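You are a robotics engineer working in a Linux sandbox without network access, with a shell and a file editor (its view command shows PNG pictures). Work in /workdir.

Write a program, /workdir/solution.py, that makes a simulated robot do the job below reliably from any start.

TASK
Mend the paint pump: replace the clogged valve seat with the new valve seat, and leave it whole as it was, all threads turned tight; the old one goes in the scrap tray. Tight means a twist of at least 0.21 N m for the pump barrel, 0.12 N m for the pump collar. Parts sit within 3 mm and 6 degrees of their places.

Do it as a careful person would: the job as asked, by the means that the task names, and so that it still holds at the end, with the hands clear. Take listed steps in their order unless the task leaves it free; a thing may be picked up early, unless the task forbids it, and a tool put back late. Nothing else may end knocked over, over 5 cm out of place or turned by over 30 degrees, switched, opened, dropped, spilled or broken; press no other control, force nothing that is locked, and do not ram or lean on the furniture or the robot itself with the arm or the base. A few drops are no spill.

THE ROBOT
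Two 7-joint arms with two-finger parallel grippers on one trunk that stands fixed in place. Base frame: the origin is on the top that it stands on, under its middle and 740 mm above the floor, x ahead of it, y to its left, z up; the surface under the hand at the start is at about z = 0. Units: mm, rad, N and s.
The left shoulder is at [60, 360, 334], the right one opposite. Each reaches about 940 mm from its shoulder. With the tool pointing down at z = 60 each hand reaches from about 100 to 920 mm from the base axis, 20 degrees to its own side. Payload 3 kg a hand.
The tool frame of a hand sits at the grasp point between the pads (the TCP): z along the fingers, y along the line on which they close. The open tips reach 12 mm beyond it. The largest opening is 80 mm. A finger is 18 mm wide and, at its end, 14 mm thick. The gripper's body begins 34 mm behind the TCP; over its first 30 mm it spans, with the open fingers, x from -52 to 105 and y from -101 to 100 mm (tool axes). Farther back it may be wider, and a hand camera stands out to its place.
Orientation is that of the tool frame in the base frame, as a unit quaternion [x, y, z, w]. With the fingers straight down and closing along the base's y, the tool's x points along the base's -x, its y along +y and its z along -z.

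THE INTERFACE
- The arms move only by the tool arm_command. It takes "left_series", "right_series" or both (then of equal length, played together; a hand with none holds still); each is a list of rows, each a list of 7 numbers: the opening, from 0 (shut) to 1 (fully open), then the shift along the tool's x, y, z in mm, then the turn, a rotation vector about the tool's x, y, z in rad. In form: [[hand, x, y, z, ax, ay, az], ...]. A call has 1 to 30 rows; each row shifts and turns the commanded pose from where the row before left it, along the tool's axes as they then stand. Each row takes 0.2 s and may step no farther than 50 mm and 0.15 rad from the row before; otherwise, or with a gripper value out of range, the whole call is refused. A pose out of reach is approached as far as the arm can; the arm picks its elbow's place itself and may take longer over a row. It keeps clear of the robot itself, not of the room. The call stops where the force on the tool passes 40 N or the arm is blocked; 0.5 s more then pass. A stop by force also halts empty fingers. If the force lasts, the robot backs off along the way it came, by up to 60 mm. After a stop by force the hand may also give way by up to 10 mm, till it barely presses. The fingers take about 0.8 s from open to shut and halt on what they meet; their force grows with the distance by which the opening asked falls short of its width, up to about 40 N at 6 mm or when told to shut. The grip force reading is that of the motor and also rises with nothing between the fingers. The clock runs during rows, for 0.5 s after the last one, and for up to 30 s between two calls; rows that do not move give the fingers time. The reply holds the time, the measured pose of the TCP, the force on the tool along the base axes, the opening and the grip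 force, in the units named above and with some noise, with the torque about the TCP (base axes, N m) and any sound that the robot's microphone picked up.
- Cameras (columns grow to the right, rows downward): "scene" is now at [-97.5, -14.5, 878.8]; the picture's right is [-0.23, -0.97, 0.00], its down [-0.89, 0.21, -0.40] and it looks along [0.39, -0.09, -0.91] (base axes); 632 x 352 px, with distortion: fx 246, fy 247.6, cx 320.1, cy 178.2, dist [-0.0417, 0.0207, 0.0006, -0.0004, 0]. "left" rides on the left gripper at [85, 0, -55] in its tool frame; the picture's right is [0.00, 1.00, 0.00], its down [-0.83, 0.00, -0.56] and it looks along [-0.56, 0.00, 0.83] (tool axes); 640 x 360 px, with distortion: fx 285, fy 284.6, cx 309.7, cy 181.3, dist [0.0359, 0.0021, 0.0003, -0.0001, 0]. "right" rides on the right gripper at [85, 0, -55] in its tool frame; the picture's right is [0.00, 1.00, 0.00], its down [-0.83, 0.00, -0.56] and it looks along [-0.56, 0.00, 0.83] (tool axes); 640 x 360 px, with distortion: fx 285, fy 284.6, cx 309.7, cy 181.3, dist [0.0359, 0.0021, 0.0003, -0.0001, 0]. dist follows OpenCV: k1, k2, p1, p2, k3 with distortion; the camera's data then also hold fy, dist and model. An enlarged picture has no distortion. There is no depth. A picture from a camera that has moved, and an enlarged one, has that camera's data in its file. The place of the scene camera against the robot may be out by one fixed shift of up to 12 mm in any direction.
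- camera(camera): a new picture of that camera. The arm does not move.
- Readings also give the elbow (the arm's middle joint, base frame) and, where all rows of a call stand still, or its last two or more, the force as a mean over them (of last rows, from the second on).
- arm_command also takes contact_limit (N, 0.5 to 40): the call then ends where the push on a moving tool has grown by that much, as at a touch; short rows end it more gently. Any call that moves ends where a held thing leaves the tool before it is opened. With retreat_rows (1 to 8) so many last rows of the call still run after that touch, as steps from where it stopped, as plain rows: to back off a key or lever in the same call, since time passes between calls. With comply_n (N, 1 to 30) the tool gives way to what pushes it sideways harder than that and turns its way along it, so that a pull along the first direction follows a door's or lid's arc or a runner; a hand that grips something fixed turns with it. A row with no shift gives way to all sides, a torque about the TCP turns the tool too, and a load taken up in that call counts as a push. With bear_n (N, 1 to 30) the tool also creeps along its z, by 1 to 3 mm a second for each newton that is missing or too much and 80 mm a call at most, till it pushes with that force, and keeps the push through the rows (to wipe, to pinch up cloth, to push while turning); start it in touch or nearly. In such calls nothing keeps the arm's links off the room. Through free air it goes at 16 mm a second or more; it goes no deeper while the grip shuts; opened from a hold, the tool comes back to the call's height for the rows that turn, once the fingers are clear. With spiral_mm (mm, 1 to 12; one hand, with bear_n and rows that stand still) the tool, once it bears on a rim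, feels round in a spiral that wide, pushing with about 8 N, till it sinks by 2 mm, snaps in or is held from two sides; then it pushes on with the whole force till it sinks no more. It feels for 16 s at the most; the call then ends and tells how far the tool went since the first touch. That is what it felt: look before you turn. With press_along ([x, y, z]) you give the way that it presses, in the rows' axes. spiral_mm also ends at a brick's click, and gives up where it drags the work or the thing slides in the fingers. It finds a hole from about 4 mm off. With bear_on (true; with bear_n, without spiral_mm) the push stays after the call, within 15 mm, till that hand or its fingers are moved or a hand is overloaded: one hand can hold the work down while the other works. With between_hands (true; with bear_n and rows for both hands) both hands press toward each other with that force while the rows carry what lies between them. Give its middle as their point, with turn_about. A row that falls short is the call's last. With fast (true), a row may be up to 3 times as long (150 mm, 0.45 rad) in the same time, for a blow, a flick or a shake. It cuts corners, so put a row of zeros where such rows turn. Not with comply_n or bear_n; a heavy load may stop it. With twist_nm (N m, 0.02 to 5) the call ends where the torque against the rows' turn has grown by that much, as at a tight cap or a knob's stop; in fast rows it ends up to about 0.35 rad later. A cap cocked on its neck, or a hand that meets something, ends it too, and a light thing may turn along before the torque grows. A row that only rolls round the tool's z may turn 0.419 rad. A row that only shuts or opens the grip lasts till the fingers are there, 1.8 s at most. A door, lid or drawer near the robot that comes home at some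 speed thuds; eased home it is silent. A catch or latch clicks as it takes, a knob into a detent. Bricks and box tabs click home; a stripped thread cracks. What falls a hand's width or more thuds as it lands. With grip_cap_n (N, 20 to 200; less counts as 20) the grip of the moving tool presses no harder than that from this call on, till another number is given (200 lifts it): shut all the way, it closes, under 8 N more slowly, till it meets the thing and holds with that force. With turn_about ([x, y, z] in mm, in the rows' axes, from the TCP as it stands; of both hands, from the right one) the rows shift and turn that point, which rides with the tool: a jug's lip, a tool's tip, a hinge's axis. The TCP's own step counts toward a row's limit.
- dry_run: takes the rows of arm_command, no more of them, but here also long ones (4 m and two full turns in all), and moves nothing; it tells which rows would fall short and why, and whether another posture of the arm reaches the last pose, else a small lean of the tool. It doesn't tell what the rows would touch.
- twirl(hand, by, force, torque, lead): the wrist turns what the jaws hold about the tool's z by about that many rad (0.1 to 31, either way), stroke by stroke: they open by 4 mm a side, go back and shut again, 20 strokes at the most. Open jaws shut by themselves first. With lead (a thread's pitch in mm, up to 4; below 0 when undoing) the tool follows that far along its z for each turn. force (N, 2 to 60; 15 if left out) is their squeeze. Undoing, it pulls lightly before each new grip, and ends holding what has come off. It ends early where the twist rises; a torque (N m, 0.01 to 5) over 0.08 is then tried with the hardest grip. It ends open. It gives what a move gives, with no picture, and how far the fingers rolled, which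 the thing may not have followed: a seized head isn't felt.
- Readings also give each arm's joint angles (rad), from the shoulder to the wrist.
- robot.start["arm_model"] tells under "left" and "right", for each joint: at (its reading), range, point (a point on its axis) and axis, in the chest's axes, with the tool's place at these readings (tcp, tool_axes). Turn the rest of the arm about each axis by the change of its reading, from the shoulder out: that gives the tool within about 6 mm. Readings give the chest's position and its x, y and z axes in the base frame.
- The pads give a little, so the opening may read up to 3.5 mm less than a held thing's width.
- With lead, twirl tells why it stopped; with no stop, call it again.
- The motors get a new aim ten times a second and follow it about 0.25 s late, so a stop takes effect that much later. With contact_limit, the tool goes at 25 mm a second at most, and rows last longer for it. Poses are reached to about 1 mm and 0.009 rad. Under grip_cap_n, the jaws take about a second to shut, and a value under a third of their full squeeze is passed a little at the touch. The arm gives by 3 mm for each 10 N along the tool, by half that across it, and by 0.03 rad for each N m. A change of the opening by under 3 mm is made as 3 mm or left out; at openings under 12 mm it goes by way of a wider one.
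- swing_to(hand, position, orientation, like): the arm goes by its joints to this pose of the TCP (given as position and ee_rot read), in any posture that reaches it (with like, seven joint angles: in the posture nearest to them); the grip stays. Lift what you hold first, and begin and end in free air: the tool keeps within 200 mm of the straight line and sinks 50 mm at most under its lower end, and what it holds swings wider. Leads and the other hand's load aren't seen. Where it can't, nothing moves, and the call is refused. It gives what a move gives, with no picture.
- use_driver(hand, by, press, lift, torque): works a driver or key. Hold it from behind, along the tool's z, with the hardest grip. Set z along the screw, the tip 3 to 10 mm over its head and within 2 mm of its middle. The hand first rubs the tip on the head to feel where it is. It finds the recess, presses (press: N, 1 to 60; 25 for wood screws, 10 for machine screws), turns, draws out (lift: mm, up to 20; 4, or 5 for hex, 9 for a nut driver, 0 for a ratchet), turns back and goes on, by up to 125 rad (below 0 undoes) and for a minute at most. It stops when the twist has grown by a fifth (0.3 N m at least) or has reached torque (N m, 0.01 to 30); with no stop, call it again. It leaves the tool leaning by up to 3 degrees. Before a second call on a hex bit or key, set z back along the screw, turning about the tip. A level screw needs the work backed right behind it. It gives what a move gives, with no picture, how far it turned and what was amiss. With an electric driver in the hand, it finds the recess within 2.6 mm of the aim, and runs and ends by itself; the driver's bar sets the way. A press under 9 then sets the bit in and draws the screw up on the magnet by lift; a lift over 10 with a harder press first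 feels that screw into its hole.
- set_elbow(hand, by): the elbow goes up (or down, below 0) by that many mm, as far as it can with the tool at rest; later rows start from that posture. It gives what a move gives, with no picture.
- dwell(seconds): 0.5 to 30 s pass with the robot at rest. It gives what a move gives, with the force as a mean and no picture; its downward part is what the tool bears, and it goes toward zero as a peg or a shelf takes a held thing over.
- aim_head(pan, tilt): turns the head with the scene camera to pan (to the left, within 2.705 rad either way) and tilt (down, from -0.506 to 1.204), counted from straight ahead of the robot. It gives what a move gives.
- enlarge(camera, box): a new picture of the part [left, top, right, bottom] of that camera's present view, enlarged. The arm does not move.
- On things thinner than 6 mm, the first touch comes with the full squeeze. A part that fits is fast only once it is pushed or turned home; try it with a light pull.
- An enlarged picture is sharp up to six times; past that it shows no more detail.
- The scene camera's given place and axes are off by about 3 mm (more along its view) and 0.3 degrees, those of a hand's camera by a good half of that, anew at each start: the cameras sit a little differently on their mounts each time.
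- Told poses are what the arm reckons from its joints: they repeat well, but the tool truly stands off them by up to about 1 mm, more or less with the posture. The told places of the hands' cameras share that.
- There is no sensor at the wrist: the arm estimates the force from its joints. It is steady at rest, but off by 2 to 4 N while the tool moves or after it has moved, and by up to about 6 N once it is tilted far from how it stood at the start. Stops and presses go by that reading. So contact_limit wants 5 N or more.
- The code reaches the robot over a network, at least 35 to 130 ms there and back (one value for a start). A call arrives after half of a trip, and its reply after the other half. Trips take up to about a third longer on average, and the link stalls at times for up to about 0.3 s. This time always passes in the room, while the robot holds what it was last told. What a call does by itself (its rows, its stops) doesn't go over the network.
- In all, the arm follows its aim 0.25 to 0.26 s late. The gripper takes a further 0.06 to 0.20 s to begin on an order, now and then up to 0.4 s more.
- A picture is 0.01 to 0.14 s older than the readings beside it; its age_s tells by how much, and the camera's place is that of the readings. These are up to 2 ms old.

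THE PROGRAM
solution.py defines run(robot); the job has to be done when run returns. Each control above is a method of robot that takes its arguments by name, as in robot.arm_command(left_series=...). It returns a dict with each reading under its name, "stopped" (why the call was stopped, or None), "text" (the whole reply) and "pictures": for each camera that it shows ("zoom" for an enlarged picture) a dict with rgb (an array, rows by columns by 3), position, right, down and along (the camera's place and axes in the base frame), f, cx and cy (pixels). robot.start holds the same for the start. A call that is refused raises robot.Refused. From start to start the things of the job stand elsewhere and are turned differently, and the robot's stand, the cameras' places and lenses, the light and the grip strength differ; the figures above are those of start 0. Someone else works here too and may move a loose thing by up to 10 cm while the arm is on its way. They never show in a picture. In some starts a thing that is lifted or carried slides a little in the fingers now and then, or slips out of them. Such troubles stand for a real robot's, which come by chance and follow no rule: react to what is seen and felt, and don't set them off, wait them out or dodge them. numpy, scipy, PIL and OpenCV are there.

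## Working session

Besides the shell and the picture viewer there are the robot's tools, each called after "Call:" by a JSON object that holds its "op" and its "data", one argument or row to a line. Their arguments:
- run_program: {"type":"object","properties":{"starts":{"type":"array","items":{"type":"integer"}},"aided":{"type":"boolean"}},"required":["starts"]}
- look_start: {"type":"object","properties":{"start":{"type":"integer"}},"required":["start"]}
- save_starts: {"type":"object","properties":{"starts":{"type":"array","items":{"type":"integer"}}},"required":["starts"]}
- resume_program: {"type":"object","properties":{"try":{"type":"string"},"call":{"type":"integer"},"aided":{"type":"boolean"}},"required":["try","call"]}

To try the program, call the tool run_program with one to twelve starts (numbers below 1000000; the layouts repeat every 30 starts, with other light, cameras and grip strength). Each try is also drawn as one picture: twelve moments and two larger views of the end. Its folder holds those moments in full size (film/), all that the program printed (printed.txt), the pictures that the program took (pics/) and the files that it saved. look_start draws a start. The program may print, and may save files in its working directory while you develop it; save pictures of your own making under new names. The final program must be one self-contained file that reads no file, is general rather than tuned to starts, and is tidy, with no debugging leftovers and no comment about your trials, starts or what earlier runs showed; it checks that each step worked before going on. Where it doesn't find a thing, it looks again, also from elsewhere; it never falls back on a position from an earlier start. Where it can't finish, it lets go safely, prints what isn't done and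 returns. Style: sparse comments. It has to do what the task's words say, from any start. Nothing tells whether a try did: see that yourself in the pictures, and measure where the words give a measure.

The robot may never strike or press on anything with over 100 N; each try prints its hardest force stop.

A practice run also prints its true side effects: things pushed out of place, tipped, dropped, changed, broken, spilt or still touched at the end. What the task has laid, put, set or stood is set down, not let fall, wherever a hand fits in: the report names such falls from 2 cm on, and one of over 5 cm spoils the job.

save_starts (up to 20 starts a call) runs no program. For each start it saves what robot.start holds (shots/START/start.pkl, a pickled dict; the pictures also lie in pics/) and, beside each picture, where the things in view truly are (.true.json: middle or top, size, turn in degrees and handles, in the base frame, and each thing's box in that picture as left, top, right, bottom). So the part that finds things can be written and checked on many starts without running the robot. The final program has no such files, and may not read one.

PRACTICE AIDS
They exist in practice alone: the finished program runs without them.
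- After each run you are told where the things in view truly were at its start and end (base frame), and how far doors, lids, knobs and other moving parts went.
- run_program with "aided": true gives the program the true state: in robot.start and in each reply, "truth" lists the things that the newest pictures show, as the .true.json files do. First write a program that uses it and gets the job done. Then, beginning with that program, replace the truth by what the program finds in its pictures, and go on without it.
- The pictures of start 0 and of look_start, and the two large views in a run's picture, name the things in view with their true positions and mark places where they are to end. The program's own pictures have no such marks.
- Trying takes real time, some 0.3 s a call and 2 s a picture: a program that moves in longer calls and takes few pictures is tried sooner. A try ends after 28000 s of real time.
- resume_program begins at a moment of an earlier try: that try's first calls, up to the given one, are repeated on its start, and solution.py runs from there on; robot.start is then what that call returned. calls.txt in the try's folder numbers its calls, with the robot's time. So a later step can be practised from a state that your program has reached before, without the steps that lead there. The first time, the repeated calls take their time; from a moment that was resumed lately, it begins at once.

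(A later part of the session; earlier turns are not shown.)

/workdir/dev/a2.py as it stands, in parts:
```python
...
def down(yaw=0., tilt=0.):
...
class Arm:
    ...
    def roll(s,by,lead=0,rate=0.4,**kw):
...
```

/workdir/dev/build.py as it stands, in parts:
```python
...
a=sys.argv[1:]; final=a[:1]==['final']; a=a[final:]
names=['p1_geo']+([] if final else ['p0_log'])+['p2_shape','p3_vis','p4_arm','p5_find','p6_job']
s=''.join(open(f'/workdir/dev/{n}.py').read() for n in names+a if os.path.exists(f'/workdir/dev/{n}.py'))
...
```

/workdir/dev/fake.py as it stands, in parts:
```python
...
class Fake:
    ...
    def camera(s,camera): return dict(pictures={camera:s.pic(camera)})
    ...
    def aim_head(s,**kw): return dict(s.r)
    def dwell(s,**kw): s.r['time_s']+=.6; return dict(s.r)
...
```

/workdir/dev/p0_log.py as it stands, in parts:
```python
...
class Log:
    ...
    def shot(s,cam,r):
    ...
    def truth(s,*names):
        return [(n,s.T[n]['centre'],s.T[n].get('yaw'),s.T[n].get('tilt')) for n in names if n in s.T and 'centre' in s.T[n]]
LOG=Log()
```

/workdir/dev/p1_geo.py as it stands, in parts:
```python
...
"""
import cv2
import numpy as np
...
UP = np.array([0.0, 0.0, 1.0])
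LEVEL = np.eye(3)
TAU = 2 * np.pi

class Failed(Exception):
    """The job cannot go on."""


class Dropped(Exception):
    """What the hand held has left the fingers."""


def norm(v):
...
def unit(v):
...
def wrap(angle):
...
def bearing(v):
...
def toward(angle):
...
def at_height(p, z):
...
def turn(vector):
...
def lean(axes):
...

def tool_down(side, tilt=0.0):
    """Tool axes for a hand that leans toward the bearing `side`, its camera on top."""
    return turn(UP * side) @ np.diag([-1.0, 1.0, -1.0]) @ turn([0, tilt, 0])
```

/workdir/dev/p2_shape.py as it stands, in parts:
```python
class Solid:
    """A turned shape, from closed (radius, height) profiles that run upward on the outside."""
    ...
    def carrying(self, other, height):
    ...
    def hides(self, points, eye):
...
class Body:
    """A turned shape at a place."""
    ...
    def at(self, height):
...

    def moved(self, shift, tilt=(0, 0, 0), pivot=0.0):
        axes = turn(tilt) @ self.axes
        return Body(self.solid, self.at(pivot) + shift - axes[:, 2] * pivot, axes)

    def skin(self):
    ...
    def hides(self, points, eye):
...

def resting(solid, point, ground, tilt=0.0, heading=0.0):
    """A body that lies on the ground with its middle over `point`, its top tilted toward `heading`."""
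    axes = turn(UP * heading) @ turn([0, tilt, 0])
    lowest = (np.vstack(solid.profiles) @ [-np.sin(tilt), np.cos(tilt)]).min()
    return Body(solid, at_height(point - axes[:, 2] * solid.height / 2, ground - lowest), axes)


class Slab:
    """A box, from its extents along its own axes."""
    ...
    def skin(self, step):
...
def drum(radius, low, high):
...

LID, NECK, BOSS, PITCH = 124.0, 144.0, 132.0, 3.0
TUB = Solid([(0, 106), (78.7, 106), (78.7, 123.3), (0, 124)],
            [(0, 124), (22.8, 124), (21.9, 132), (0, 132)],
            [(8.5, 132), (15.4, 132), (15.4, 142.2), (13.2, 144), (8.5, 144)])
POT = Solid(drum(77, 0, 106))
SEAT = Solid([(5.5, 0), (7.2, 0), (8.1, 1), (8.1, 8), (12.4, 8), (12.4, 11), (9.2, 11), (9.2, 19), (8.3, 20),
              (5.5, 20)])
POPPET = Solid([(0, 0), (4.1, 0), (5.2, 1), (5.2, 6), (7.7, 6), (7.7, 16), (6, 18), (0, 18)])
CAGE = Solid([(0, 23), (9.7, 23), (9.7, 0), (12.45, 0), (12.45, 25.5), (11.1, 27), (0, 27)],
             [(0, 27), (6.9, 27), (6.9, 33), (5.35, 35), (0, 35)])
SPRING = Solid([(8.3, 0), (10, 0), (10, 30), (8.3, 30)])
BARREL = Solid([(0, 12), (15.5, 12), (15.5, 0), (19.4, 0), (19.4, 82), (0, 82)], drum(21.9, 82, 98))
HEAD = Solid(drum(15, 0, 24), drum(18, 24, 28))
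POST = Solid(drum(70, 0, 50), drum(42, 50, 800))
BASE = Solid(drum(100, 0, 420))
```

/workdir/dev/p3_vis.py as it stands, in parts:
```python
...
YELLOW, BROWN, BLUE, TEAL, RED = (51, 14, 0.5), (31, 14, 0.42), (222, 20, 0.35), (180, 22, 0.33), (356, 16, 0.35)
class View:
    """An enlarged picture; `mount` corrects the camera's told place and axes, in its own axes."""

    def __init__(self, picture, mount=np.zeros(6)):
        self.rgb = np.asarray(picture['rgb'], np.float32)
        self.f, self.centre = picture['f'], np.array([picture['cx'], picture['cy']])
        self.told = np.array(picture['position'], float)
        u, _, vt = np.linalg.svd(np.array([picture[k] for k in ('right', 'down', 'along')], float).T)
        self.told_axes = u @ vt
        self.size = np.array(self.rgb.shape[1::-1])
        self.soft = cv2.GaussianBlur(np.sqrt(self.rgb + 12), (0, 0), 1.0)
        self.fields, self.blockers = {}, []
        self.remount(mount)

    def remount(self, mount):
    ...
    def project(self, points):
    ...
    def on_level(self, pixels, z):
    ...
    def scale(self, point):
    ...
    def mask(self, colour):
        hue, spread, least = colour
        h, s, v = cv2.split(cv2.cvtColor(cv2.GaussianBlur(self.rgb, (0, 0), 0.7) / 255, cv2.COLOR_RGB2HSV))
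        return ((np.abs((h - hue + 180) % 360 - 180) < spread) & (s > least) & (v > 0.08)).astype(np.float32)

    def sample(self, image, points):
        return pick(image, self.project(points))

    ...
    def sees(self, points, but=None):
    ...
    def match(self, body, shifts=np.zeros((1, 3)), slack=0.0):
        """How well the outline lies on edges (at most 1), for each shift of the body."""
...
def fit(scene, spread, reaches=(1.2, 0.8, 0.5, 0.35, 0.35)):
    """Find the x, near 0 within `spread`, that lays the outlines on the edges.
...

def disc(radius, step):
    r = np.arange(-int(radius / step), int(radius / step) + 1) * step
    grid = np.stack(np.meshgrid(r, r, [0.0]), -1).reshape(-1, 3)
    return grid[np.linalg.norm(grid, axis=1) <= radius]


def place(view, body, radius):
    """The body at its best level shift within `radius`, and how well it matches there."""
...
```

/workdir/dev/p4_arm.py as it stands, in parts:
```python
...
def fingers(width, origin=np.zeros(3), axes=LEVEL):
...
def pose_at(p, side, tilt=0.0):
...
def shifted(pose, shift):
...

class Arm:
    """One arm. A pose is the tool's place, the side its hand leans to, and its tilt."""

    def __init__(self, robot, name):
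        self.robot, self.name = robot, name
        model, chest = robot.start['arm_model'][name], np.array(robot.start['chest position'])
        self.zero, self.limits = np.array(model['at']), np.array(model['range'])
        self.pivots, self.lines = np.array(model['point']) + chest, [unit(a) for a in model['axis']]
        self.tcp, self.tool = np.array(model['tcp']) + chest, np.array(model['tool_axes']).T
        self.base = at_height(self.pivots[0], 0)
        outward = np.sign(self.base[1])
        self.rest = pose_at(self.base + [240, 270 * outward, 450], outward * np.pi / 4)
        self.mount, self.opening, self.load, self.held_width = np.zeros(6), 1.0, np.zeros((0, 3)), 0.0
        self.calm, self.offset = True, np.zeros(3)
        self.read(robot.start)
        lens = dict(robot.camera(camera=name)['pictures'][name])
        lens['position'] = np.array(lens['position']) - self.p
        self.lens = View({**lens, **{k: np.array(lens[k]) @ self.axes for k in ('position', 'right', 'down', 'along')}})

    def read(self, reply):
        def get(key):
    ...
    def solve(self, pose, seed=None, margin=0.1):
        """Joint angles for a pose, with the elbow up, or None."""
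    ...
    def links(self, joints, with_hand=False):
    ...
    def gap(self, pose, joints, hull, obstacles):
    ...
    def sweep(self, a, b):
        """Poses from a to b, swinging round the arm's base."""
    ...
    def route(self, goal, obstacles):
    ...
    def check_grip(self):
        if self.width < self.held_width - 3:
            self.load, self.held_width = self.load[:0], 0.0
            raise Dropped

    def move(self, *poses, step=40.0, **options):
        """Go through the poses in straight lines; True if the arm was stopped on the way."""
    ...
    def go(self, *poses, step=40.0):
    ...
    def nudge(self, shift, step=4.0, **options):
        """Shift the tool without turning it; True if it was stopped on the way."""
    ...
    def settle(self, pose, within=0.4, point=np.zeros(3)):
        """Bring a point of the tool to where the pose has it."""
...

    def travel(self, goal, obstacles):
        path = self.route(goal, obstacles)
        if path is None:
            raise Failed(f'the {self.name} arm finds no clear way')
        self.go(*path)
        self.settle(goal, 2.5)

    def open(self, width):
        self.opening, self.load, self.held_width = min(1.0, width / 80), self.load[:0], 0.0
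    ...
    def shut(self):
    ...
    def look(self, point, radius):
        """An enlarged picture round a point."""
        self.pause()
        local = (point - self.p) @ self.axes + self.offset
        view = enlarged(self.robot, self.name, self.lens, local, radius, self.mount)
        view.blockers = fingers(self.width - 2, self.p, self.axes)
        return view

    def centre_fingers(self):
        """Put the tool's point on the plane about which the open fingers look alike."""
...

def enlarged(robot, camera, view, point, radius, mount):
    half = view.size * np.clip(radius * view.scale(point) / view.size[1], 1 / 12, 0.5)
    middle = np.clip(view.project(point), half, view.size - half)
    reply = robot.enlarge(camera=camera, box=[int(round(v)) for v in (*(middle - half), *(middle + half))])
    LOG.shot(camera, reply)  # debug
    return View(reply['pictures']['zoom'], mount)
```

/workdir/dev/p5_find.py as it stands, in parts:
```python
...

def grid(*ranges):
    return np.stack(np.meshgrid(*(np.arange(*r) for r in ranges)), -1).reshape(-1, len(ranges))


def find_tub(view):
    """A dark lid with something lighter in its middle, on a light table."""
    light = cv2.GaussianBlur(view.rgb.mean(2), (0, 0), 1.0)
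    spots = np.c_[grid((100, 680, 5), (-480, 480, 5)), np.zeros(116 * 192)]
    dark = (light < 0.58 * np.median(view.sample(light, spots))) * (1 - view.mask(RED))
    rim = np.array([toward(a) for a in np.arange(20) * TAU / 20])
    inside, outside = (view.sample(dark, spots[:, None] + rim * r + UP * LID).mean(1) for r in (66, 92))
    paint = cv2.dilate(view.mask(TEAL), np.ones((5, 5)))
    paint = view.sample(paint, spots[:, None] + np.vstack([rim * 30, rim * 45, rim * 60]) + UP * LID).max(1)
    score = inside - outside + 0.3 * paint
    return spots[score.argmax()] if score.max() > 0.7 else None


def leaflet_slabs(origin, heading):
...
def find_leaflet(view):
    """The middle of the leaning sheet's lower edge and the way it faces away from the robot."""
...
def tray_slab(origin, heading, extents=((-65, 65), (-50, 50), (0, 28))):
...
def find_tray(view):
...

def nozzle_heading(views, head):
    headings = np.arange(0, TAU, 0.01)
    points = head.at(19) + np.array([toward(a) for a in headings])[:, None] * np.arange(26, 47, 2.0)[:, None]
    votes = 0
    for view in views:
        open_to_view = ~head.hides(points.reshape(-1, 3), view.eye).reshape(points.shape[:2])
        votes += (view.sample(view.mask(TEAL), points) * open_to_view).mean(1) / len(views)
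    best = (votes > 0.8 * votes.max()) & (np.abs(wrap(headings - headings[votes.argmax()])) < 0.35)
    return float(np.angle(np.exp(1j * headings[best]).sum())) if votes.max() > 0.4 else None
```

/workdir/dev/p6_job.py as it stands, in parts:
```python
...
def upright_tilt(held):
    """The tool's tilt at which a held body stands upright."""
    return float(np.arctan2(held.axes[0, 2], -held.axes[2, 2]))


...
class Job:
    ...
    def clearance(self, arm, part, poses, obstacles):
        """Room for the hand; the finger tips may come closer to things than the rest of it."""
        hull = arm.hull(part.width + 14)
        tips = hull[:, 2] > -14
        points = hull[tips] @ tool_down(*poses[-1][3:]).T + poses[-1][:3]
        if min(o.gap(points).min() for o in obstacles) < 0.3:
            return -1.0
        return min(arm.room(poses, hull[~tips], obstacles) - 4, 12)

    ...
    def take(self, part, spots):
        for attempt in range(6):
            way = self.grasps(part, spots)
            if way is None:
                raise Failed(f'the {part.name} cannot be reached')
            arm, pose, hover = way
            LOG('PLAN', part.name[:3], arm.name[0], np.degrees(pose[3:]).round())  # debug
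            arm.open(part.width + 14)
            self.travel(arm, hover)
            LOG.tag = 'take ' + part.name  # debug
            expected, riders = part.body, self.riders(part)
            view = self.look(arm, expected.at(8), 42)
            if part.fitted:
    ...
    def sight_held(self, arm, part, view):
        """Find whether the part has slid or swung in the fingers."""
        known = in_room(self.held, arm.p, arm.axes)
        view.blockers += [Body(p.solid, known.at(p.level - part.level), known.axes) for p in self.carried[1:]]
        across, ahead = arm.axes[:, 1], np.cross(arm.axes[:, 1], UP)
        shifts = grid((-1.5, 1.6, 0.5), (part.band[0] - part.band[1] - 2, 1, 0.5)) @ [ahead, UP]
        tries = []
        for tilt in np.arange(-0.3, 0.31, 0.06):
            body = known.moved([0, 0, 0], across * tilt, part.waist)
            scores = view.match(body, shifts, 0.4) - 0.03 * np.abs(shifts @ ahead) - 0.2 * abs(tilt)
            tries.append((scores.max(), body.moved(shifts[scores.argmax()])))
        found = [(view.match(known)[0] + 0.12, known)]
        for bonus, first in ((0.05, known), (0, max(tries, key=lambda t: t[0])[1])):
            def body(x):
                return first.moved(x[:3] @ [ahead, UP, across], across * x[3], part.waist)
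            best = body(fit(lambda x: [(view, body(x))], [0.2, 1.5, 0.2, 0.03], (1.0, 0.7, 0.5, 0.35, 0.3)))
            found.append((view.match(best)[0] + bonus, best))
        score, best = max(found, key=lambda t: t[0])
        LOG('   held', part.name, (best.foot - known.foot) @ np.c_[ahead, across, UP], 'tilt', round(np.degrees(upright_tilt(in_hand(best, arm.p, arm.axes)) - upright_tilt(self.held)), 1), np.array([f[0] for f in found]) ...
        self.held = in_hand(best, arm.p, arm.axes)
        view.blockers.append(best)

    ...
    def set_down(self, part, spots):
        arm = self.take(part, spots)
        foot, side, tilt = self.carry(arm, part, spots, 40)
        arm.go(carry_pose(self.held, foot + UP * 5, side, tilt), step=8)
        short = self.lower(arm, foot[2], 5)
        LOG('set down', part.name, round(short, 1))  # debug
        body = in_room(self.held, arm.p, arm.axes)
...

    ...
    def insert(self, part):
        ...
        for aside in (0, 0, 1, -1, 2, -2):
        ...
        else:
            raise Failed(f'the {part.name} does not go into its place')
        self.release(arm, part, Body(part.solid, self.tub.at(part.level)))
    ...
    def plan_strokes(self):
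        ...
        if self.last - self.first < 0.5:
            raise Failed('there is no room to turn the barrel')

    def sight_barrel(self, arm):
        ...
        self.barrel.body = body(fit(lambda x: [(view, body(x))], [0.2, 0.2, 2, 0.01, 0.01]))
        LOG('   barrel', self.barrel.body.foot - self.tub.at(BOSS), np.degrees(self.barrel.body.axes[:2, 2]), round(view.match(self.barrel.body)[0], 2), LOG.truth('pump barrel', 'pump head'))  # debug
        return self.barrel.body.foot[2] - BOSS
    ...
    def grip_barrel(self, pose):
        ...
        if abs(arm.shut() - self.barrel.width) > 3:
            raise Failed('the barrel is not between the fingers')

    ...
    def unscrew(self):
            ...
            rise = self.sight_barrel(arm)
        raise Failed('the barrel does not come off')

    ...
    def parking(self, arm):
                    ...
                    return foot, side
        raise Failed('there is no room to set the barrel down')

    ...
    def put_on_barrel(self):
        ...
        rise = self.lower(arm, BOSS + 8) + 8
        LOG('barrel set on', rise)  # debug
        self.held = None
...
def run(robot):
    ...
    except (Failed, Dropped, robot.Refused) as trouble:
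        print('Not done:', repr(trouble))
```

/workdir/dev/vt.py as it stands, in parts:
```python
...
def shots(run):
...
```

View /tmp/m1.png

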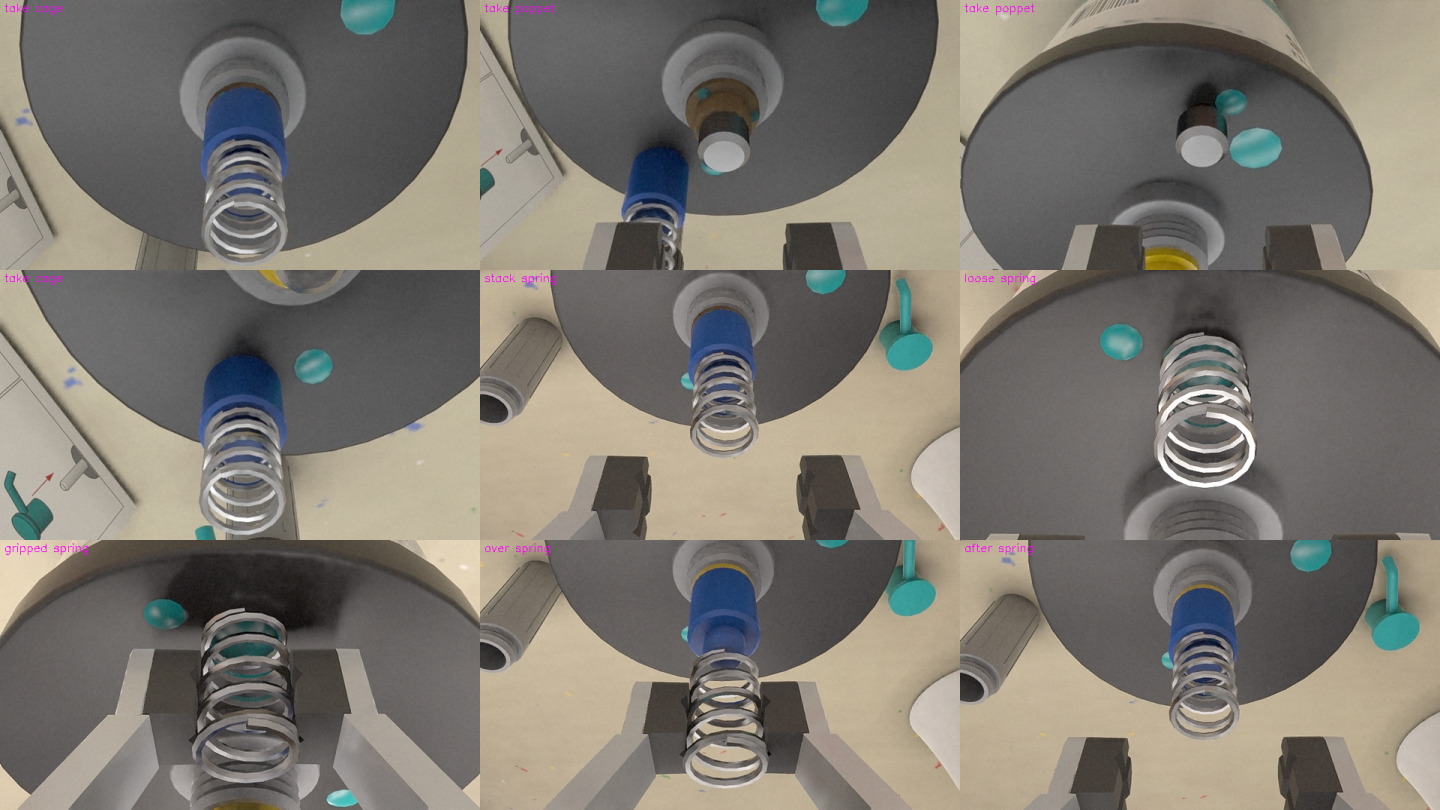

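```bash
cd /workdir && cp -r dev /workdir/dev_ctx4 && python3 - <<'E'
import re
def sub(f,a,b,n=1):
    s=open(f).read(); assert s.count(a)>=1,(f,a); open(f,'w').write(s.replace(a,b) if n==0 else s.replace(a,b,n))
f='dev/p1_geo.py'
sub(f,'''class Failed(Exception):
    """The job cannot go on."""


class Dropped(Exception):
    """What the hand held has left the fingers."""
''','''class Failed(Exception):
    """A step did not work."""
''')
sub(f,'''def tool_down(''','''def grid(*ranges):
    return np.stack(np.meshgrid(*(np.arange(*r) for r in ranges)), -1).reshape(-1, len(ranges))


def disc(radius, step):
    points = step * grid(*[(-int(radius / step), int(radius / step) + 1)] * 2, (0.0, 1))
    return points[np.linalg.norm(points, axis=1) <= radius]


def ring(count):
    return np.array([toward(a) for a in np.arange(count) * TAU / count])


def tool_down(''')
f='dev/p2_shape.py'
sub(f,'''def resting(solid, point, ground, tilt=0.0, heading=0.0):
    """A body that lies on the ground with its middle over `point`, its top tilted toward `heading`."""
    axes = turn(UP * heading) @ turn([0, tilt, 0])
    lowest = (np.vstack(solid.profiles) @ [-np.sin(tilt), np.cos(tilt)]).min()
    return Body(solid, at_height(point - axes[:, 2] * solid.height / 2, ground - lowest), axes)
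''','''def resting(solid, pivot, point, tilt, heading):
    """A body that lies on `point` with the height `pivot` of its axis over it, its top tilted toward `heading`."""
    axes = turn(UP * heading) @ turn([0, tilt, 0])
    lowest = (np.vstack(solid.profiles) @ [-np.sin(tilt), np.cos(tilt)]).min()
    return Body(solid, at_height(point - axes[:, 2] * pivot, point[2] - lowest), axes)
''')
sub(f,'''    def moved(self, shift''','''    def middle(self):
        return self.at(self.solid.height / 2)

    def upright(self):
        return lean(self.axes) < 0.4

    def moved(self, shift''')
sub(f,'''POST = Solid(drum(70, 0, 50), drum(42, 50, 800))
BASE = Solid(drum(100, 0, 420))
''','''BASE = Solid(drum(100, 0, 420))
STAND = [Body(Solid(drum(55, 0, 85)), np.zeros(3)), Slab([(-110, 75), (-29, 29), (85, 112)])]
BOUNDS = [Body(Solid(drum(36, 112, 800)), np.zeros(3)), Slab([(-900, 2000), (-2000, 2000), (-100, 0)]),
          Slab([(790, 2000), (-2000, 2000), (0, 2000)])]
''')
sub(f,'LID, NECK, BOSS, PITCH = 124.0, 144.0, 132.0, 3.0\n','''LID, BOSS, NECK, TRAY_FLOOR = 124.0, 132.0, 144.0, 4.0
PITCH, THREAD, SUNK = 3.0, 9.5, 98.0
''')
f='dev/p3_vis.py'
sub(f,'''    def __init__(self, picture, mount=np.zeros(6)):
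        self.rgb = np.asarray(picture['rgb'], np.float32)
''','''    def __init__(self, picture, mount=np.zeros(6), balance=np.ones(3)):
        self.rgb, self.balance = np.asarray(picture['rgb'], np.float32), balance
''')
sub(f,'''        h, s, v = cv2.split(cv2.cvtColor(cv2.GaussianBlur(self.rgb, (0, 0), 0.7) / 255, cv2.COLOR_RGB2HSV))
''','''        rgb = cv2.GaussianBlur(self.rgb, (0, 0), 0.7) * np.float32(self.balance / 255)
        h, s, v = cv2.split(cv2.cvtColor(rgb, cv2.COLOR_RGB2HSV))
''')
sub(f,'''    def sample(self, image''','''    def contrast(self, size):
        """Mask of what is much lighter or darker than the `size` pixels round it."""
        light = self.rgb.mean(2)
        around = cv2.medianBlur(light.astype(np.uint8), 2 * int(np.clip(size / 2, 3, 60)) + 1)
        odd = np.abs(np.log((cv2.GaussianBlur(light, (0, 0), 0.7) + 10) / (around + 10.0))) > 0.2
        return cv2.GaussianBlur(np.float32(odd), (0, 0), size / 30) > 0.3

    def sample(self, image''')
sub(f,'''def disc(radius, step):
    r = np.arange(-int(radius / step), int(radius / step) + 1) * step
    grid = np.stack(np.meshgrid(r, r, [0.0]), -1).reshape(-1, 3)
    return grid[np.linalg.norm(grid, axis=1) <= radius]


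''','')
s=open(f).read().rstrip('\n')+'''


def on_axis(view, body, rises, play):
    """The body at the best of the rises along its axis, with `play` to the sides, and how well it matches."""
    body = body.moved(UP * rises[view.match(body, rises[:, None] * UP, 0.5).argmax()])

    def posed(x):
        return body.moved(x[:3], [*x[3:], 0])

    body = posed(fit(lambda x: [(view, posed(x))], [play, play, 2, play / 20, play / 20]))
    return body, view.match(body)[0]


class Camera:
    def __init__(self, robot, name):
        self.robot, self.name, self.frame = robot, name, None
        self.mount, self.balance = np.zeros(6), np.ones(3)

    def take_frame(self, origin=np.zeros(3), axes=LEVEL):
        """A plain picture tells where points, given from this origin in these axes, fall in the view."""
        picture = dict(self.robot.camera(camera=self.name)['pictures'][self.name])
        picture['position'] = np.array(picture['position']) - origin
        for key in ('position', 'right', 'down', 'along'):
            picture[key] = np.array(picture[key]) @ axes
        self.frame = View(picture)

    def enlarge(self, point, radius):
        size = self.frame.size
        half = size * np.clip(radius * self.frame.scale(point) / size[1], 1 / 12, 0.5)
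        middle = np.clip(self.frame.project(point), half, size - half)
        reply = self.robot.enlarge(camera=self.name, box=[int(round(v)) for v in (*(middle - half), *(middle + half))])
        LOG.shot(self.name, reply)  # debug
        return View(reply['pictures']['zoom'], self.mount, self.balance)

    def set_white(self, views, tub):
        """Take the colour cast from the grey lid."""
        points = tub.at(LID) + disc(72, 4)
        grey = np.median(np.vstack([view.sample(view.rgb, points)[view.sees(points)] for view in views]), 0) + 1
        self.balance = grey.mean() / grey
        LOG('white', self.name, self.balance)  # debug
        for view in views:
            view.balance = self.balance

'''
open(f,'w').write(s)
f='dev/p4_arm.py'
sub(f,'''        self.mount, self.opening, self.load, self.held_width = np.zeros(6), 1.0, np.zeros((0, 3)), 0.0
        self.calm, self.offset = True, np.zeros(3)
        self.read(robot.start)
        lens = dict(robot.camera(camera=name)['pictures'][name])
        lens['position'] = np.array(lens['position']) - self.p
        self.lens = View({**lens, **{k: np.array(lens[k]) @ self.axes for k in ('position', 'right', 'down', 'along')}})
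''','''        self.at_rest = self.links(self.solve(self.rest), True)
        self.opening, self.load, self.held_width = 1.0, np.zeros((0, 3)), 0.0
        self.calm, self.offset = True, np.zeros(3)
        self.read(robot.start)
        self.camera = Camera(robot, name)
        self.camera.take_frame(self.p, self.axes)
''')
sub(f,'''        if self.width < self.held_width - 3:
            self.load, self.held_width = self.load[:0], 0.0
            raise Dropped
''','''        if self.width < self.held_width - 3:
            self.held_width = 0.0
            raise Failed(f'a part slipped from the {self.name} hand')
''')
sub(f,'''class Arm:''','''def backed(pose, distance):
    return shifted(pose, -distance * tool_down(*pose[3:])[:, 2])


class Arm:''')
sub(f,'''    def travel(self, goal, obstacles):
        path = self.route(goal, obstacles)
        if path is None:
            raise Failed(f'the {self.name} arm finds no clear way')
        self.go(*path)
        self.settle(goal, 2.5)
''','''    def travel(self, goal, obstacles):
        """False, with no move, if there is no clear way."""
        path = self.route(goal, obstacles)
        if path:
            self.go(*path)
            self.settle(goal, 2.5)
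        return bool(path)
''')
sub(f,'''        local = (point - self.p) @ self.axes + self.offset
        view = enlarged(self.robot, self.name, self.lens, local, radius, self.mount)
''','''        view = self.camera.enlarge((point - self.p) @ self.axes + self.offset, radius)
''')
s=open(f).read(); s=s[:s.index('\n\ndef enlarged(')]+'\n'; open(f,'w').write(s)
f='dev/p5_find.py'
sub(f,'''def grid(*ranges):
    return np.stack(np.meshgrid(*(np.arange(*r) for r in ranges)), -1).reshape(-1, len(ranges))


''','')
sub(f,'''    """A dark lid with something lighter in its middle, on a light table."""''','''    """A dark lid with spots of paint, on a light table."""''')
sub(f,'''    spots = np.c_[grid((100, 680, 5), (-480, 480, 5)), np.zeros(116 * 192)]
''','''    spots, rim = grid((100, 680, 5), (-480, 480, 5), (0.0, 1)), ring(20)
''')
sub(f,'''    rim = np.array([toward(a) for a in np.arange(20) * TAU / 20])
''','')
s=open(f).read(); s=s[:s.index('def nozzle_heading')]+'''def peak_bearing(votes, share):
    """The middle of the highest peak in votes that go once round."""
    bearings = np.arange(len(votes)) * TAU / len(votes)
    near = np.abs(wrap(bearings - bearings[votes.argmax()])) < 0.35
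    return bearing(near * np.maximum(votes - share * votes.max(), 0) @ ring(len(votes)))


def nozzle_heading(views, head):
    points = head.at(19) + ring(628)[:, None] * np.arange(26, 47, 2.0)[:, None]
    votes = 0
    for view in views:
        open_to_view = ~head.hides(points.reshape(-1, 3), view.eye).reshape(points.shape[:2])
        votes += (view.sample(view.mask(TEAL), points) * open_to_view).mean(1) / len(views)
    return peak_bearing(votes, 0.7) if votes.max() > 0.4 else None


def lid_paint(view, tub):
    """By bearing and radius: 1 where the lid shows paint, -1 where it shows none, 0 where it is hidden."""
    points = tub.at(LID) + ring(360)[:, None] * np.arange(30, 75, 2.0)[:, None]
    return (2 * view.sample(view.mask(TEAL), points) - 1) * view.sees(points.reshape(-1, 3)).reshape(360, -1)


def lid_turn(painted, seen):
    votes = np.array([(np.roll(painted, k, 0) * seen).sum() for k in range(360)])
    return peak_bearing(votes, 0.5) if votes.max() > 10 else None

'''
open(f,'w').write(s)
E
cat > dev/p6_world.py <<'E'

SIDES = np.arange(24) * TAU / 24


class Part:
    """A part of the pump, with its foot at `level` when fitted.

    It is held by the stretch `band` of its height, where it is `width` wide. It can rest at the `tilts`,
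    and shows its `colour` on the stretch `mark`.
    """

    def __init__(self, name, solid, level, band, width, tilts, colour=None, mark=None):
        self.name, self.solid, self.level, self.band, self.width = name, solid, level, band, width
        self.tilts, self.colour, self.mark = np.radians(tilts), colour, mark or (0, solid.height)
        self.body, self.fitted, self.last_seen = None, True, np.zeros(3)

    def forget(self):
        if self.body:
            self.last_seen = self.body.foot
        self.body, self.fitted = None, False


class Workplace:
    """Where things are, and the ways to find that out."""

    def __init__(self, robot):
        self.robot = robot
        self.arms = [Arm(robot, name) for name in ('left', 'right')]
        self.scene = Camera(robot, 'scene')
        self.tub, self.tray, self.leaflet, self.bare = None, None, [], None
        self.painted, self.yaw, self.nozzle, self.first_nozzle = None, 0.0, None, None
        self.old = Part('old seat', SEAT, 136, (12.3, 19), 18, (0, 58, 90, 112, 180), BROWN)
        self.new = Part('new seat', SEAT, 136, (12.3, 19), 18, (0, 58, 90, 112, 180), YELLOW)
        self.poppet = Part('poppet', POPPET, 150, (7.3, 16), 15, (0, 90, 180))
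        self.cage = Part('cage', CAGE, 147, (13.8, 25.5), 25, (0, 90, 180), BLUE)
        self.spring = Part('spring', SPRING, 174, (12, 29), 20, (0, 90))
        self.barrel = Part('barrel', BARREL, BOSS, (56, 78), 38, (0, 90), TEAL, (104, 132))
        self.head = Part('head', HEAD, 256, (5, 23), 36, (0,))
        self.parts = [self.barrel, self.head, self.old, self.new, self.cage, self.spring, self.poppet]
        self.new.fitted = False

    def home(self, part):
        return Body(part.solid, self.tub.at(part.level))

    def fit_in(self, *parts):
        for part in parts:
            part.body, part.fitted = self.home(part), True

    def set_tub(self, foot):
        before, self.tub = self.tub, Body(TUB, foot)
        for part in self.parts:
            if part.fitted:
                self.fit_in(part)
            elif part.body and part.body.foot[2] > LID - 5:
                part.body = part.body.moved(foot - before.foot)

    def set_loose_barrel(self, body):
        self.barrel.body, self.head.body = body, Body(HEAD, body.at(SUNK), body.axes)

    def ground(self, point):
        """The point of the lid, the tray or the table under a point."""
        if norm((point - self.tub.foot)[:2]) < 79:
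            return at_height(point, LID)
        return at_height(point, TRAY_FLOOR * (tray_slab(*self.tray).gap(at_height(point, 10)) < 0))

    def spout(self):
        if self.head.body and self.head.body.upright() and self.nozzle is not None:
            return [Slab([(0, 60), (-5, 5), (6, 24)], self.head.body.foot, turn(UP * self.nozzle))]
        return []

    def things(self, *but):
        things = [Body(BASE, arm.base) for arm in self.arms] + STAND + self.leaflet
        things += [part.body for part in self.parts if part.body and part not in but]
        if self.tub:
            things += [self.tub, Body(POT, self.tub.foot)]
        if self.tray:
            things += [tray_slab(*self.tray, (x, y, (0, 28))) for x, y in (
                ((-65, 65), (47, 50)), ((-65, 65), (-50, -47)), ((62, 65), (-50, 50)), ((-65, -62), (-50, 50)))]
        return things if self.head in but else things + self.spout()

    def obstacles(self, arm, *but):
        """What is in an arm's way while the other one rests."""
        return self.things(*but) + BOUNDS + [a.at_rest for a in self.arms if a is not arm]

    def withdraw(self, *arms):
        for arm in arms:
            others = [a.links(a.joints, True) for a in self.arms if a is not arm]
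            if norm(arm.p - arm.rest[:3]) > 20 and not arm.travel(arm.rest, self.things() + BOUNDS + others):
                raise Failed(f'the {arm.name} arm finds no way back')

    def reach(self, arm, pose):
        """Go to a pose if there is a clear way."""
        self.withdraw(*(a for a in self.arms if a is not arm))
        return arm.travel(pose, self.obstacles(arm))

    def travel(self, arm, pose):
        if not self.reach(arm, pose):
            raise Failed(f'the {arm.name} arm finds no clear way')

    def look(self, arm, point, radius):
        """A picture by an arm's camera, or by the scene camera if there is no arm."""
        view = arm.look(point, radius) if arm else self.scene.enlarge(point, radius)
        view.blockers += self.things()
        return view

    def overview(self):
        return self.look(None, np.array([330.0, 0, 0]), 480)

    def vantage(self, point, distances, *but):
        """Bring a hand camera to where it has a free view of a point; gives that arm, or None."""
        things, target, options = self.things(*but), point + disc(12, 6), []
        for arm, distance, side, tilt in product(self.arms, distances, SIDES[::2], (0, 0.3)):
            axes, lens = tool_down(side, tilt), arm.camera.frame
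            eye = point - axes @ lens.axes[:, 2] * distance
            pose = pose_at(eye - axes @ lens.eye, side, tilt)
            hidden = np.any([thing.hides(target, eye) for thing in things], 0).mean()
            effort = norm(pose[:3] - arm.p) / 200 + abs(wrap(side - arm.pose[3])) / 2
            options.append((30 * hidden + distance / 25 + 8 * tilt + effort, arm, pose))
        for _, arm, pose in sorted(options, key=lambda o: o[0]):
            if arm.room([pose], arm.hull(80), self.obstacles(arm)) > 25 and self.reach(arm, pose):
                return arm
        return None

    def inspect(self, point, radius, *but):
        return self.look(self.vantage(point, np.array([150, 220, 320]) + radius, *but), point, radius)

    def survey(self):
        """Find the pump, and measure the cameras against it."""
        whole = TUB.carrying(BARREL, BOSS).carrying(HEAD, self.head.level)
        close = self.spot_tub(whole)
        seen = self.tub.foot
        views = [view for arm in self.arms for view in self.calibrate(arm, whole)]
        shift = self.scene.mount + np.r_[(self.tub.foot - seen) @ close.told_axes, 0, 0, 0]
        self.scene.mount = shift + fit(lambda x: [(close.remount(shift + x), Body(whole, self.tub.foot))],
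                                       [4, 4, 8, 0.003, 0.003, 0.003], (3, 2, 1.5, 1, 1))
        self.scene.set_white([close.remount(self.scene.mount)], self.tub)
        self.nozzle = self.first_nozzle = nozzle_heading(views, self.head.body)
        LOG('scene mount', self.scene.mount, 'nozzle', self.nozzle)  # debug
        if self.nozzle is None:
            raise Failed('the nozzle is not in sight')
        for view in views:
            view.blockers += self.things()
        self.painted = sum(lid_paint(view, self.tub) for view in views) > 0
        self.new.last_seen = self.tub.foot

    def spot_tub(self, solid):
        """Find the tub with the scene camera; gives a close picture of it."""
        self.withdraw(*self.arms)
        for pan, tilt in ((0, 1.1), (0.5, 1.0), (-0.5, 1.0), (0, 0.8)):
            self.robot.aim_head(pan=pan, tilt=tilt)
            self.scene.take_frame()
            LOG.tag = 'wide'  # debug
            foot = find_tub(self.overview())
            if foot is not None:
                close = self.scene.enlarge(foot + UP * 170, 120)
                self.set_tub(place(close, Body(solid, foot), 20)[0].foot)
                return close
        raise Failed('the tub is not in sight')

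    def calibrate(self, arm, whole):
        """Fit the camera's seat on its mount to pictures of the pump from all round."""
        middle = bearing(self.tub.foot - arm.base) - np.sign(arm.lines[0][2]) * arm.limits[6].mean()
        views = []
        for turned, back, height, tilt in ((-2.3, 0, 325, 0), (-0.8, -40, 370, 0), (0.8, 0, 325, 0.5), (2.3, 0, 325, 0)):
            side = middle + turned
            if self.reach(arm, pose_at(self.tub.at(height) + back * toward(side), side, tilt)):
                LOG.tag = 'cal'  # debug
                views.append(arm.look(self.tub.at(200), 85))
        if len(views) < 2:
            raise Failed(f'the {arm.name} hand cannot look at the pump')
        pump = Body(whole, np.mean([place(view, Body(whole, self.tub.foot), 25)[0].foot for view in views], 0))
        x = fit(lambda x: [(view.remount(x[:6]), pump.moved([*x[6:], 0])) for view in views],
                [2, 2, 3, 0.004, 0.004, 0.004, 3, 3], (4, 3, 2, 1.2, 0.8, 0.5, 0.5))
        pump = pump.moved([*x[6:], 0])
        LOG('cal', arm.name, x[:3], 1000 * x[3:6], pump.foot, np.array([v.remount(x[:6]).match(pump)[0] for v in views]))  # debug
        if min(view.remount(x[:6]).match(pump)[0] for view in views) < 0.35:
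            raise Failed('the pump does not look as it should')
        arm.camera.mount = x[:6]
        self.set_tub(pump.foot)
        arm.camera.set_white(views, self.tub)
        arm.centre_fingers()
        return views

    def find_furniture(self):
        self.withdraw(*self.arms)
        self.tray, self.leaflet = None, []
        LOG.tag = 'wide'  # debug
        self.bare = self.overview()
        leaflet = find_leaflet(self.bare)
        self.leaflet = leaflet_slabs(*leaflet) if leaflet else []
        self.tray = next(filter(None, (find_tray(view) for _, view in self.lookouts(self.tub.foot, False))), None)
        LOG('leaflet', leaflet, 'tray', self.tray)  # debug
        if self.tray is None:
            raise Failed('the scrap tray is not in sight')

    def sight_tub(self, view, radius=5):
        tub, score = place(view, self.tub, radius)
        LOG('   tub', tub.foot[:2], round(score, 2), LOG.truth('paint tub'))  # debug
        if score < 0.4:
            raise Failed('the tub is not where it was')
        self.set_tub(tub.foot)

    def sight_yaw(self, view):
        """How far the tub has turned since it was last seen. The head rests on the spring and goes with it."""
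        yaw = lid_turn(self.painted, lid_paint(view, self.tub))
        if yaw is None:
            raise Failed('the paint on the lid is not in sight')
        change, self.yaw = wrap(yaw - self.yaw), yaw
        if self.head.fitted and self.nozzle is not None:
            self.nozzle += change
        return change

    def sight_nozzle(self):
        """How far the head is turned from the way it pointed on the tub."""
        self.nozzle = None
        LOG.tag = 'nozzle'  # debug
        arm = self.vantage(self.tub.at(240), (230, 270), *self.parts)
        view = self.look(arm, self.tub.at(215), 95)
        self.sight_tub(view, 8)
        head, score = on_axis(view, self.head.body, np.arange(-3, 3.1, 0.5), 1.0)
        self.nozzle = nozzle_heading([view], head)
        if self.nozzle is None or score < 0.35:
            raise Failed('the head is not as it should be')
        view.blockers += self.spout()
        self.nozzle -= self.sight_yaw(view)
        LOG('   nozzle', np.degrees([self.nozzle, self.yaw, self.first_nozzle]), head.foot - self.tub.foot, round(score, 2), LOG.truth('pump head'))  # debug
        return wrap(self.nozzle - self.yaw - self.first_nozzle)

    def likeness(self, view, part, body):
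        score = view.match(body)[0]
        if part.colour:
            across = disc(0.7 * part.solid.radius, 2) @ body.axes.T
            inner = np.vstack([body.at(h) + across for h in np.linspace(*part.mark, 5)])
            score *= np.clip(view.sample(view.mask(part.colour), inner).mean() / 0.45, 0, 1)
        return score

    def identify(self, view, part, point, radius):
        """The part's best resting pose with its mark near a point of the ground, and its score."""
        step, pivot, tries = np.clip(radius / 10, 1, 2.5), np.mean(part.mark), []
        shifts = disc(radius, step)
        for tilt in part.tilts:
            for heading in np.arange(0, TAU, min(0.26, 9 / part.solid.height)) if np.sin(tilt) > 0.1 else [0.0]:
                scores = view.match(resting(part.solid, pivot, point, tilt, heading), shifts, step)
                tries.append((scores.max(), tilt, heading, point + shifts[scores.argmax()]))
        tries.sort(key=lambda t: -t[0])
        found = []
        for k, (_, tilt, heading, spot) in enumerate(tries):
            if k < 6 or np.sin(tilt) < 0.1:
                def posed(x):
                    return resting(part.solid, pivot, spot + [*x[:2], 0], tilt, heading + x[2])

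                body = posed(fit(lambda x: [(view, posed(x))], [1.5, 1.5, 0.15], (1.5 * step, step, 0.7, 0.45, 0.35)))
                found.append((body, self.likeness(view, part, body)))
        LOG('   identify', part.name, point, [(round(np.degrees(lean(b.axes))), round(s, 2)) for b, s in sorted(found, key=lambda t: -t[1])[:4]])  # debug
        return max(found, key=lambda t: t[1])

    def lookouts(self, near, close=True):
        """Pictures from one place after another, each with the arm that took it."""
        self.withdraw(*self.arms)
        if close:
            yield None, self.look(None, self.ground(near), 170)
        yield None, self.overview()
        for point in at_height(near, 0) + np.vstack([ring(6) * 150, ring(8) * 340]):
            if 60 < point[0] < 700:
                arm = self.vantage(self.ground(point), (400, 480))
                yield arm, self.look(arm, self.ground(point), 400)

    def patches(self, view, part):
        """Points of the ground where the picture has a patch that might be the part."""
        mask = view.mask(part.colour) if part.colour else view.contrast(60 * view.scale(self.tub.foot))
        _, _, stats, centres = cv2.connectedComponentsWithStats(mask.astype(np.uint8))
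        for area, pixel in zip(stats[1:, 4], centres[1:]):
            for level, height in product((LID, 0), (115, 20) if part is self.barrel else (10,)):
                point = view.on_level(pixel, level + height)
                ground, size = self.ground(point), area / view.scale(point) ** 2 / part.solid.radius ** 2
                if (0.4 < size < 16 and abs(ground[2] - level) < 9 and -100 < point[0] < 760 and abs(point[1]) < 650
                        and view.sees(point + disc(6, 3)).mean() > 0.6):
                    yield ground

    def search(self, part):
        near, size = part.last_seen, 20 + part.solid.height
        for arm, view in self.lookouts(near):
            found = []
            for point in sorted(self.patches(view, part), key=lambda p: norm((p - near)[:2]))[:8]:
                LOG.tag = 'search ' + part.name  # debug
                found.append(self.identify(self.look(arm, point + UP * size / 4, size), part, point, size / 3.5))
                if found[-1][1] > 0.6:
                    break
            for body, score in sorted(found, key=lambda t: -t[1])[:2]:
                if score > 0.3:
                    part.body, point = body, self.ground(body.at(np.mean(part.mark)))
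                    LOG.tag = 'inspect ' + part.name  # debug
                    view = self.inspect(body.middle(), 0.8 * size, part)
                    body, score = self.identify(view, part, point, 10)
                    part.body = body if score > 0.42 else None
                    LOG('found', part.name, body.middle(), round(np.degrees(lean(body.axes))), round(score, 2), LOG.part(part))  # debug
                    if part.body:
                        return view
        raise Failed(f'the {part.name} is not to be found')

    def sight_parked(self, view):
        body, score = place(view, self.barrel.body, 12)
        LOG('   parked', body.foot, round(score, 2), LOG.truth('pump barrel', 'pump head'))  # debug
        if score < 0.35:
            self.barrel.forget()
            self.head.forget()
            raise Failed('the barrel is not where it was')
        self.set_loose_barrel(body)
        if body.upright():
            self.nozzle = nozzle_heading([view], self.head.body) or self.nozzle
            LOG('   nozzle', self.nozzle and np.degrees(self.nozzle))  # debug

    def sight_stack(self, view, parts):
        """Look, from the top down, whether these parts are in their places on the tub's neck."""
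        covered = False
        for part in reversed(parts):
            view.blockers = [b for b in view.blockers if getattr(b, 'solid', None) is not part.solid]
            if not covered:
                body, _ = on_axis(view, self.home(part), np.arange(0, 16, 0.5), 0.8)
                score, sunk = self.likeness(view, part, body), norm(body.foot - self.home(part).foot) < 3
                LOG('   stack', part.name, body.foot - self.home(part).foot, np.degrees(lean(body.axes)).round(), round(score, 2), LOG.part(part))  # debug
                part.body, part.fitted = Body(part.solid, body.foot), sunk
                if score < 0.45:
                    part.forget()
                else:
                    view.blockers.append(part.body)
                covered = part.fitted and part is not self.spring

    def take_stock(self):
        """Look afresh at what may have moved."""
        close = self.spot_tub(TUB)
        self.find_furniture()
        if self.barrel.body is None or self.barrel.fitted:
            _, score = on_axis(close, self.home(self.barrel), np.arange(0, 12, 0.5), 1.0)
            LOG('   barrel on the tub', score)  # debug
            if score > 0.4:
                self.fit_in(self.barrel, self.head)
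                self.sight_nozzle()
            else:
                self.barrel.forget()
                self.head.forget()
                self.nozzle = None
                self.sight_parked(self.search(self.barrel))
        if not self.barrel.fitted:
            LOG.tag = 'stock'  # debug
            view = self.inspect(self.tub.at(165), 55, *(p for p in self.parts if p.fitted))
            self.sight_tub(view, 8)
            seat = self.old if self.old.fitted or self.old.body is None else self.new
            stack = [p for p in (seat, self.poppet, self.cage, self.spring) if p.fitted or p.body is None]
            self.sight_stack(view, stack)
        self.find_lost()

    def find_lost(self):
        for part in self.parts:
            if part is self.spring and part.body is None and self.cage.body.upright():
                LOG.tag = 'spring on cage'  # debug
                body = Body(SPRING, self.cage.body.at(part.level - self.cage.level))
                body, score = place(self.inspect(body.middle(), 40, self.cage), body, 2.5)
                part.body = body if score > 0.45 else None
                LOG('   spring on the cage', score)  # debug
            if part.body is None:
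                self.search(part)

    def lid_spots(self):
        others = [p.body.middle() for p in self.parts if p.body and not p.fitted]
        gaps = [(min([90, *(norm(s - o) for o in others)]), s) for s in self.tub.at(LID) + 54 * ring(8)]
        return [(0.05 * gap, spot) for gap, spot in gaps if gap > 45]

    def bare_spots(self, margin):
        """Patches of table with nothing near them, the handiest first."""
        spots = grid((140, 640, 30), (-420, 481, 30), (0.0, 1))
        spots = spots[np.min([thing.gap(spots + UP * 15) for thing in self.things()], 0) > margin]
        wanted = np.array([self.tray[0], *(p.body.foot for p in self.parts[2:] if p.body and p.body.foot[2] < 60)])
        crowding = np.maximum(260 - np.linalg.norm(spots[:, None] - wanted, axis=2).min(1), 0)
        colour = np.median(self.bare.sample(self.bare.rgb, disc(200, 15) + self.tub.foot), 0)
        for spot in spots[np.argsort(np.linalg.norm(spots - self.tub.foot, axis=1) + 2 * crowding)]:
            patch = spot + disc(50, 10)
            tone = np.log((self.bare.sample(self.bare.rgb, patch) + 5) / (colour + 5))
            if np.mean((np.ptp(tone, axis=1) < 0.12) & (np.abs(tone[:, 1]) < 0.3) & self.bare.sees(patch + UP)) > 0.9:
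                yield spot

    def table_spots(self):
        return [(0.0, spot) for spot in islice(self.bare_spots(130), 0, 16, 4)]

E
sed -i 's/^import cv2$/from itertools import islice, product\n\nimport cv2/' dev/p1_geo.py
cat > dev/p7_job.py <<'E'

SIDEWAYS = np.radians(65)
UNDER_COLLAR, ON_COLLAR = 67.0, 90.0


def in_hand(body, p, axes):
    return Body(body.solid, (body.foot - p) @ axes, axes.T @ body.axes)


def in_room(held, p, axes):
    return Body(held.solid, p + axes @ held.foot, axes @ held.axes)


def upright_tilt(held):
    """The tool's tilt at which a held body stands upright."""
    return float(np.arctan2(held.axes[0, 2], -held.axes[2, 2]))


def carry_pose(held, point, side, tilt=None):
    """The pose in which a held body rests on a point; upright unless the tool's tilt is given."""
    tilt = upright_tilt(held) if tilt is None else tilt
    body = in_room(held, np.zeros(3), tool_down(side, tilt))
    return pose_at(point - (body.foot if body.upright() else at_height(body.middle(), body.skin()[:, 2].min())),
                   side, tilt)


def top_grip(body, band, floor, side, tilt, ground):
    """The pose with most of the band on the pads, the fingers above the ground and the body's height `floor`."""
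    axes = tool_down(side, tilt)
    places = body.at(np.mean(band)) - grid((-9, 9.1, 0.5), (0, 1), (0, 12, 0.25)) @ axes.T
    tips = places[:, None] + np.array([(9, 0, 12), (-9, 0, 12), (10, 0, -34), (-10, 0, -34)]) @ axes.T
    free = (tips[..., 2] > ground + 1.5).all(1) & ((tips - body.foot) @ body.axes[:, 2] > floor).all(1)
    held = (np.array([body.at(h) for h in np.linspace(*band, 9)]) - places[:, None]) @ axes
    inside = np.minimum(np.maximum(9 - np.abs(held[..., 0]), 0), np.maximum(12 - held[..., 2], 0)).mean(1)
    inside = free * (inside - 0.01 * np.abs(held[:, 4, 0]))
    return pose_at(places[inside.argmax()], side, tilt) if inside.max() > 1.6 else None


def side_grip(point, side, back=0.0, tilt=SIDEWAYS):
    """The pose that takes the barrel at a point of its axis, or stands `back` from there."""
    return backed(pose_at(point + back * toward(side), side, tilt), 3)


class Hands(Workplace):
    """Picking up, carrying and setting down."""

    def __init__(self, robot):
        super().__init__(robot)
        self.hand, self.held, self.carried = None, None, []

    def load(self):
        return in_room(self.held, self.hand.p, self.hand.axes)

    def riders(self, part):
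        spring, cage = self.spring.body, self.cage.body
        on_cage = spring and cage and cage.upright() and norm(spring.foot - cage.at(27)) < 5
        return [self.spring] if part is self.cage and on_cage else []

    @staticmethod
    def clearance(arm, width, poses, obstacles):
        """Room for the hand; the finger tips may come closer to things than the rest of it."""
        hull = arm.hull(width + 14)
        tips = hull[:, 2] > -14
        points = hull[tips] @ tool_down(*poses[-1][3:]).T + poses[-1][:3]
        if min(o.gap(points).min() for o in obstacles) < 0.3:
            return -1.0
        return min(arm.room(poses, hull[~tips], obstacles) - 4, 12)

    def puts(self, arm, held, tilt, spots, obstacles):
        """Ways to bring a held body to one of the spots (a merit and a point), with the tool at a tilt."""
        for (merit, point), side in product(spots, SIDES):
            pose = carry_pose(held, point, side, tilt)
            ways = [backed(pose, 45), shifted(pose, UP * 45), pose][abs(tilt) < 0.1:]
            room = self.clearance(arm, 2 * held.solid.radius - 5, ways, obstacles)
            if room > 0:
                yield room + merit - abs(wrap(side - arm.pose[3])), point, side

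    def grips(self, part, tilt, rest):
        """Grips with the tool at a tilt: the pose, the part's width there, and the tilt that leaves it at `rest`."""
        body, change = part.body, lean(part.body.axes) - rest
        heading, ground = bearing(body.axes[:, 2]), self.ground(body.middle())[2]
        band, floor = part.band, part.band[0]
        if not body.upright():
            band, floor = np.array([0.3, 0.7]) * part.solid.height, 1.5 if rest < 0.4 else -np.inf
        if np.sin(lean(body.axes)) < 0.1:
            ways = product(SIDES, (1, -1) if change > 0.1 else (0,))
        elif change > 0.1:
            ways = ((heading + np.pi, 1), (heading, -1))
        else:
            ways = product(heading + SIDES[::6], (0,))
        for side, sense in ways:
            pose = top_grip(body, band, floor, side, tilt, ground)
            if pose is not None:
                width = part.width if body.upright() else np.ptp(body.skin() @ toward(side + np.pi / 2))
                yield pose, width, tilt + sense * change

    def grasps(self, part, spots, rest):
        """The ways to take a part that also let it be put on one of the spots, the best first."""
        riders, options = self.riders(part), []
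        others = [thing for thing in self.things(part, *riders) if thing is not self.tub]
        height = part.solid.height + 22 * len(riders) + 22
        for tilt in (0.0,) if riders else (0, 0.15, -0.15, 0.3, -0.3, 0.45, -0.45, -0.53, 0.6, 0.72, 0.82):
            if sum(o[0] > 10 - 12 * abs(tilt) for o in options) > 1:
                break
            for arm in self.arms:
                obstacles, can_put = self.obstacles(arm, part, *riders), {}
                for pose, width, last_tilt in self.grips(part, tilt, rest):
                    hover = shifted(pose, UP * height) if part.fitted else backed(pose, height)
                    room = self.clearance(arm, width, [hover, pose], obstacles)
                    if room > 0 and last_tilt not in can_put:
                        held = in_hand(part.body, pose[:3], tool_down(*pose[3:]))
                        can_put[last_tilt] = any(o[0] > 0 for o in self.puts(arm, held, last_tilt, spots, obstacles))
                    if room > 0 and can_put[last_tilt]:
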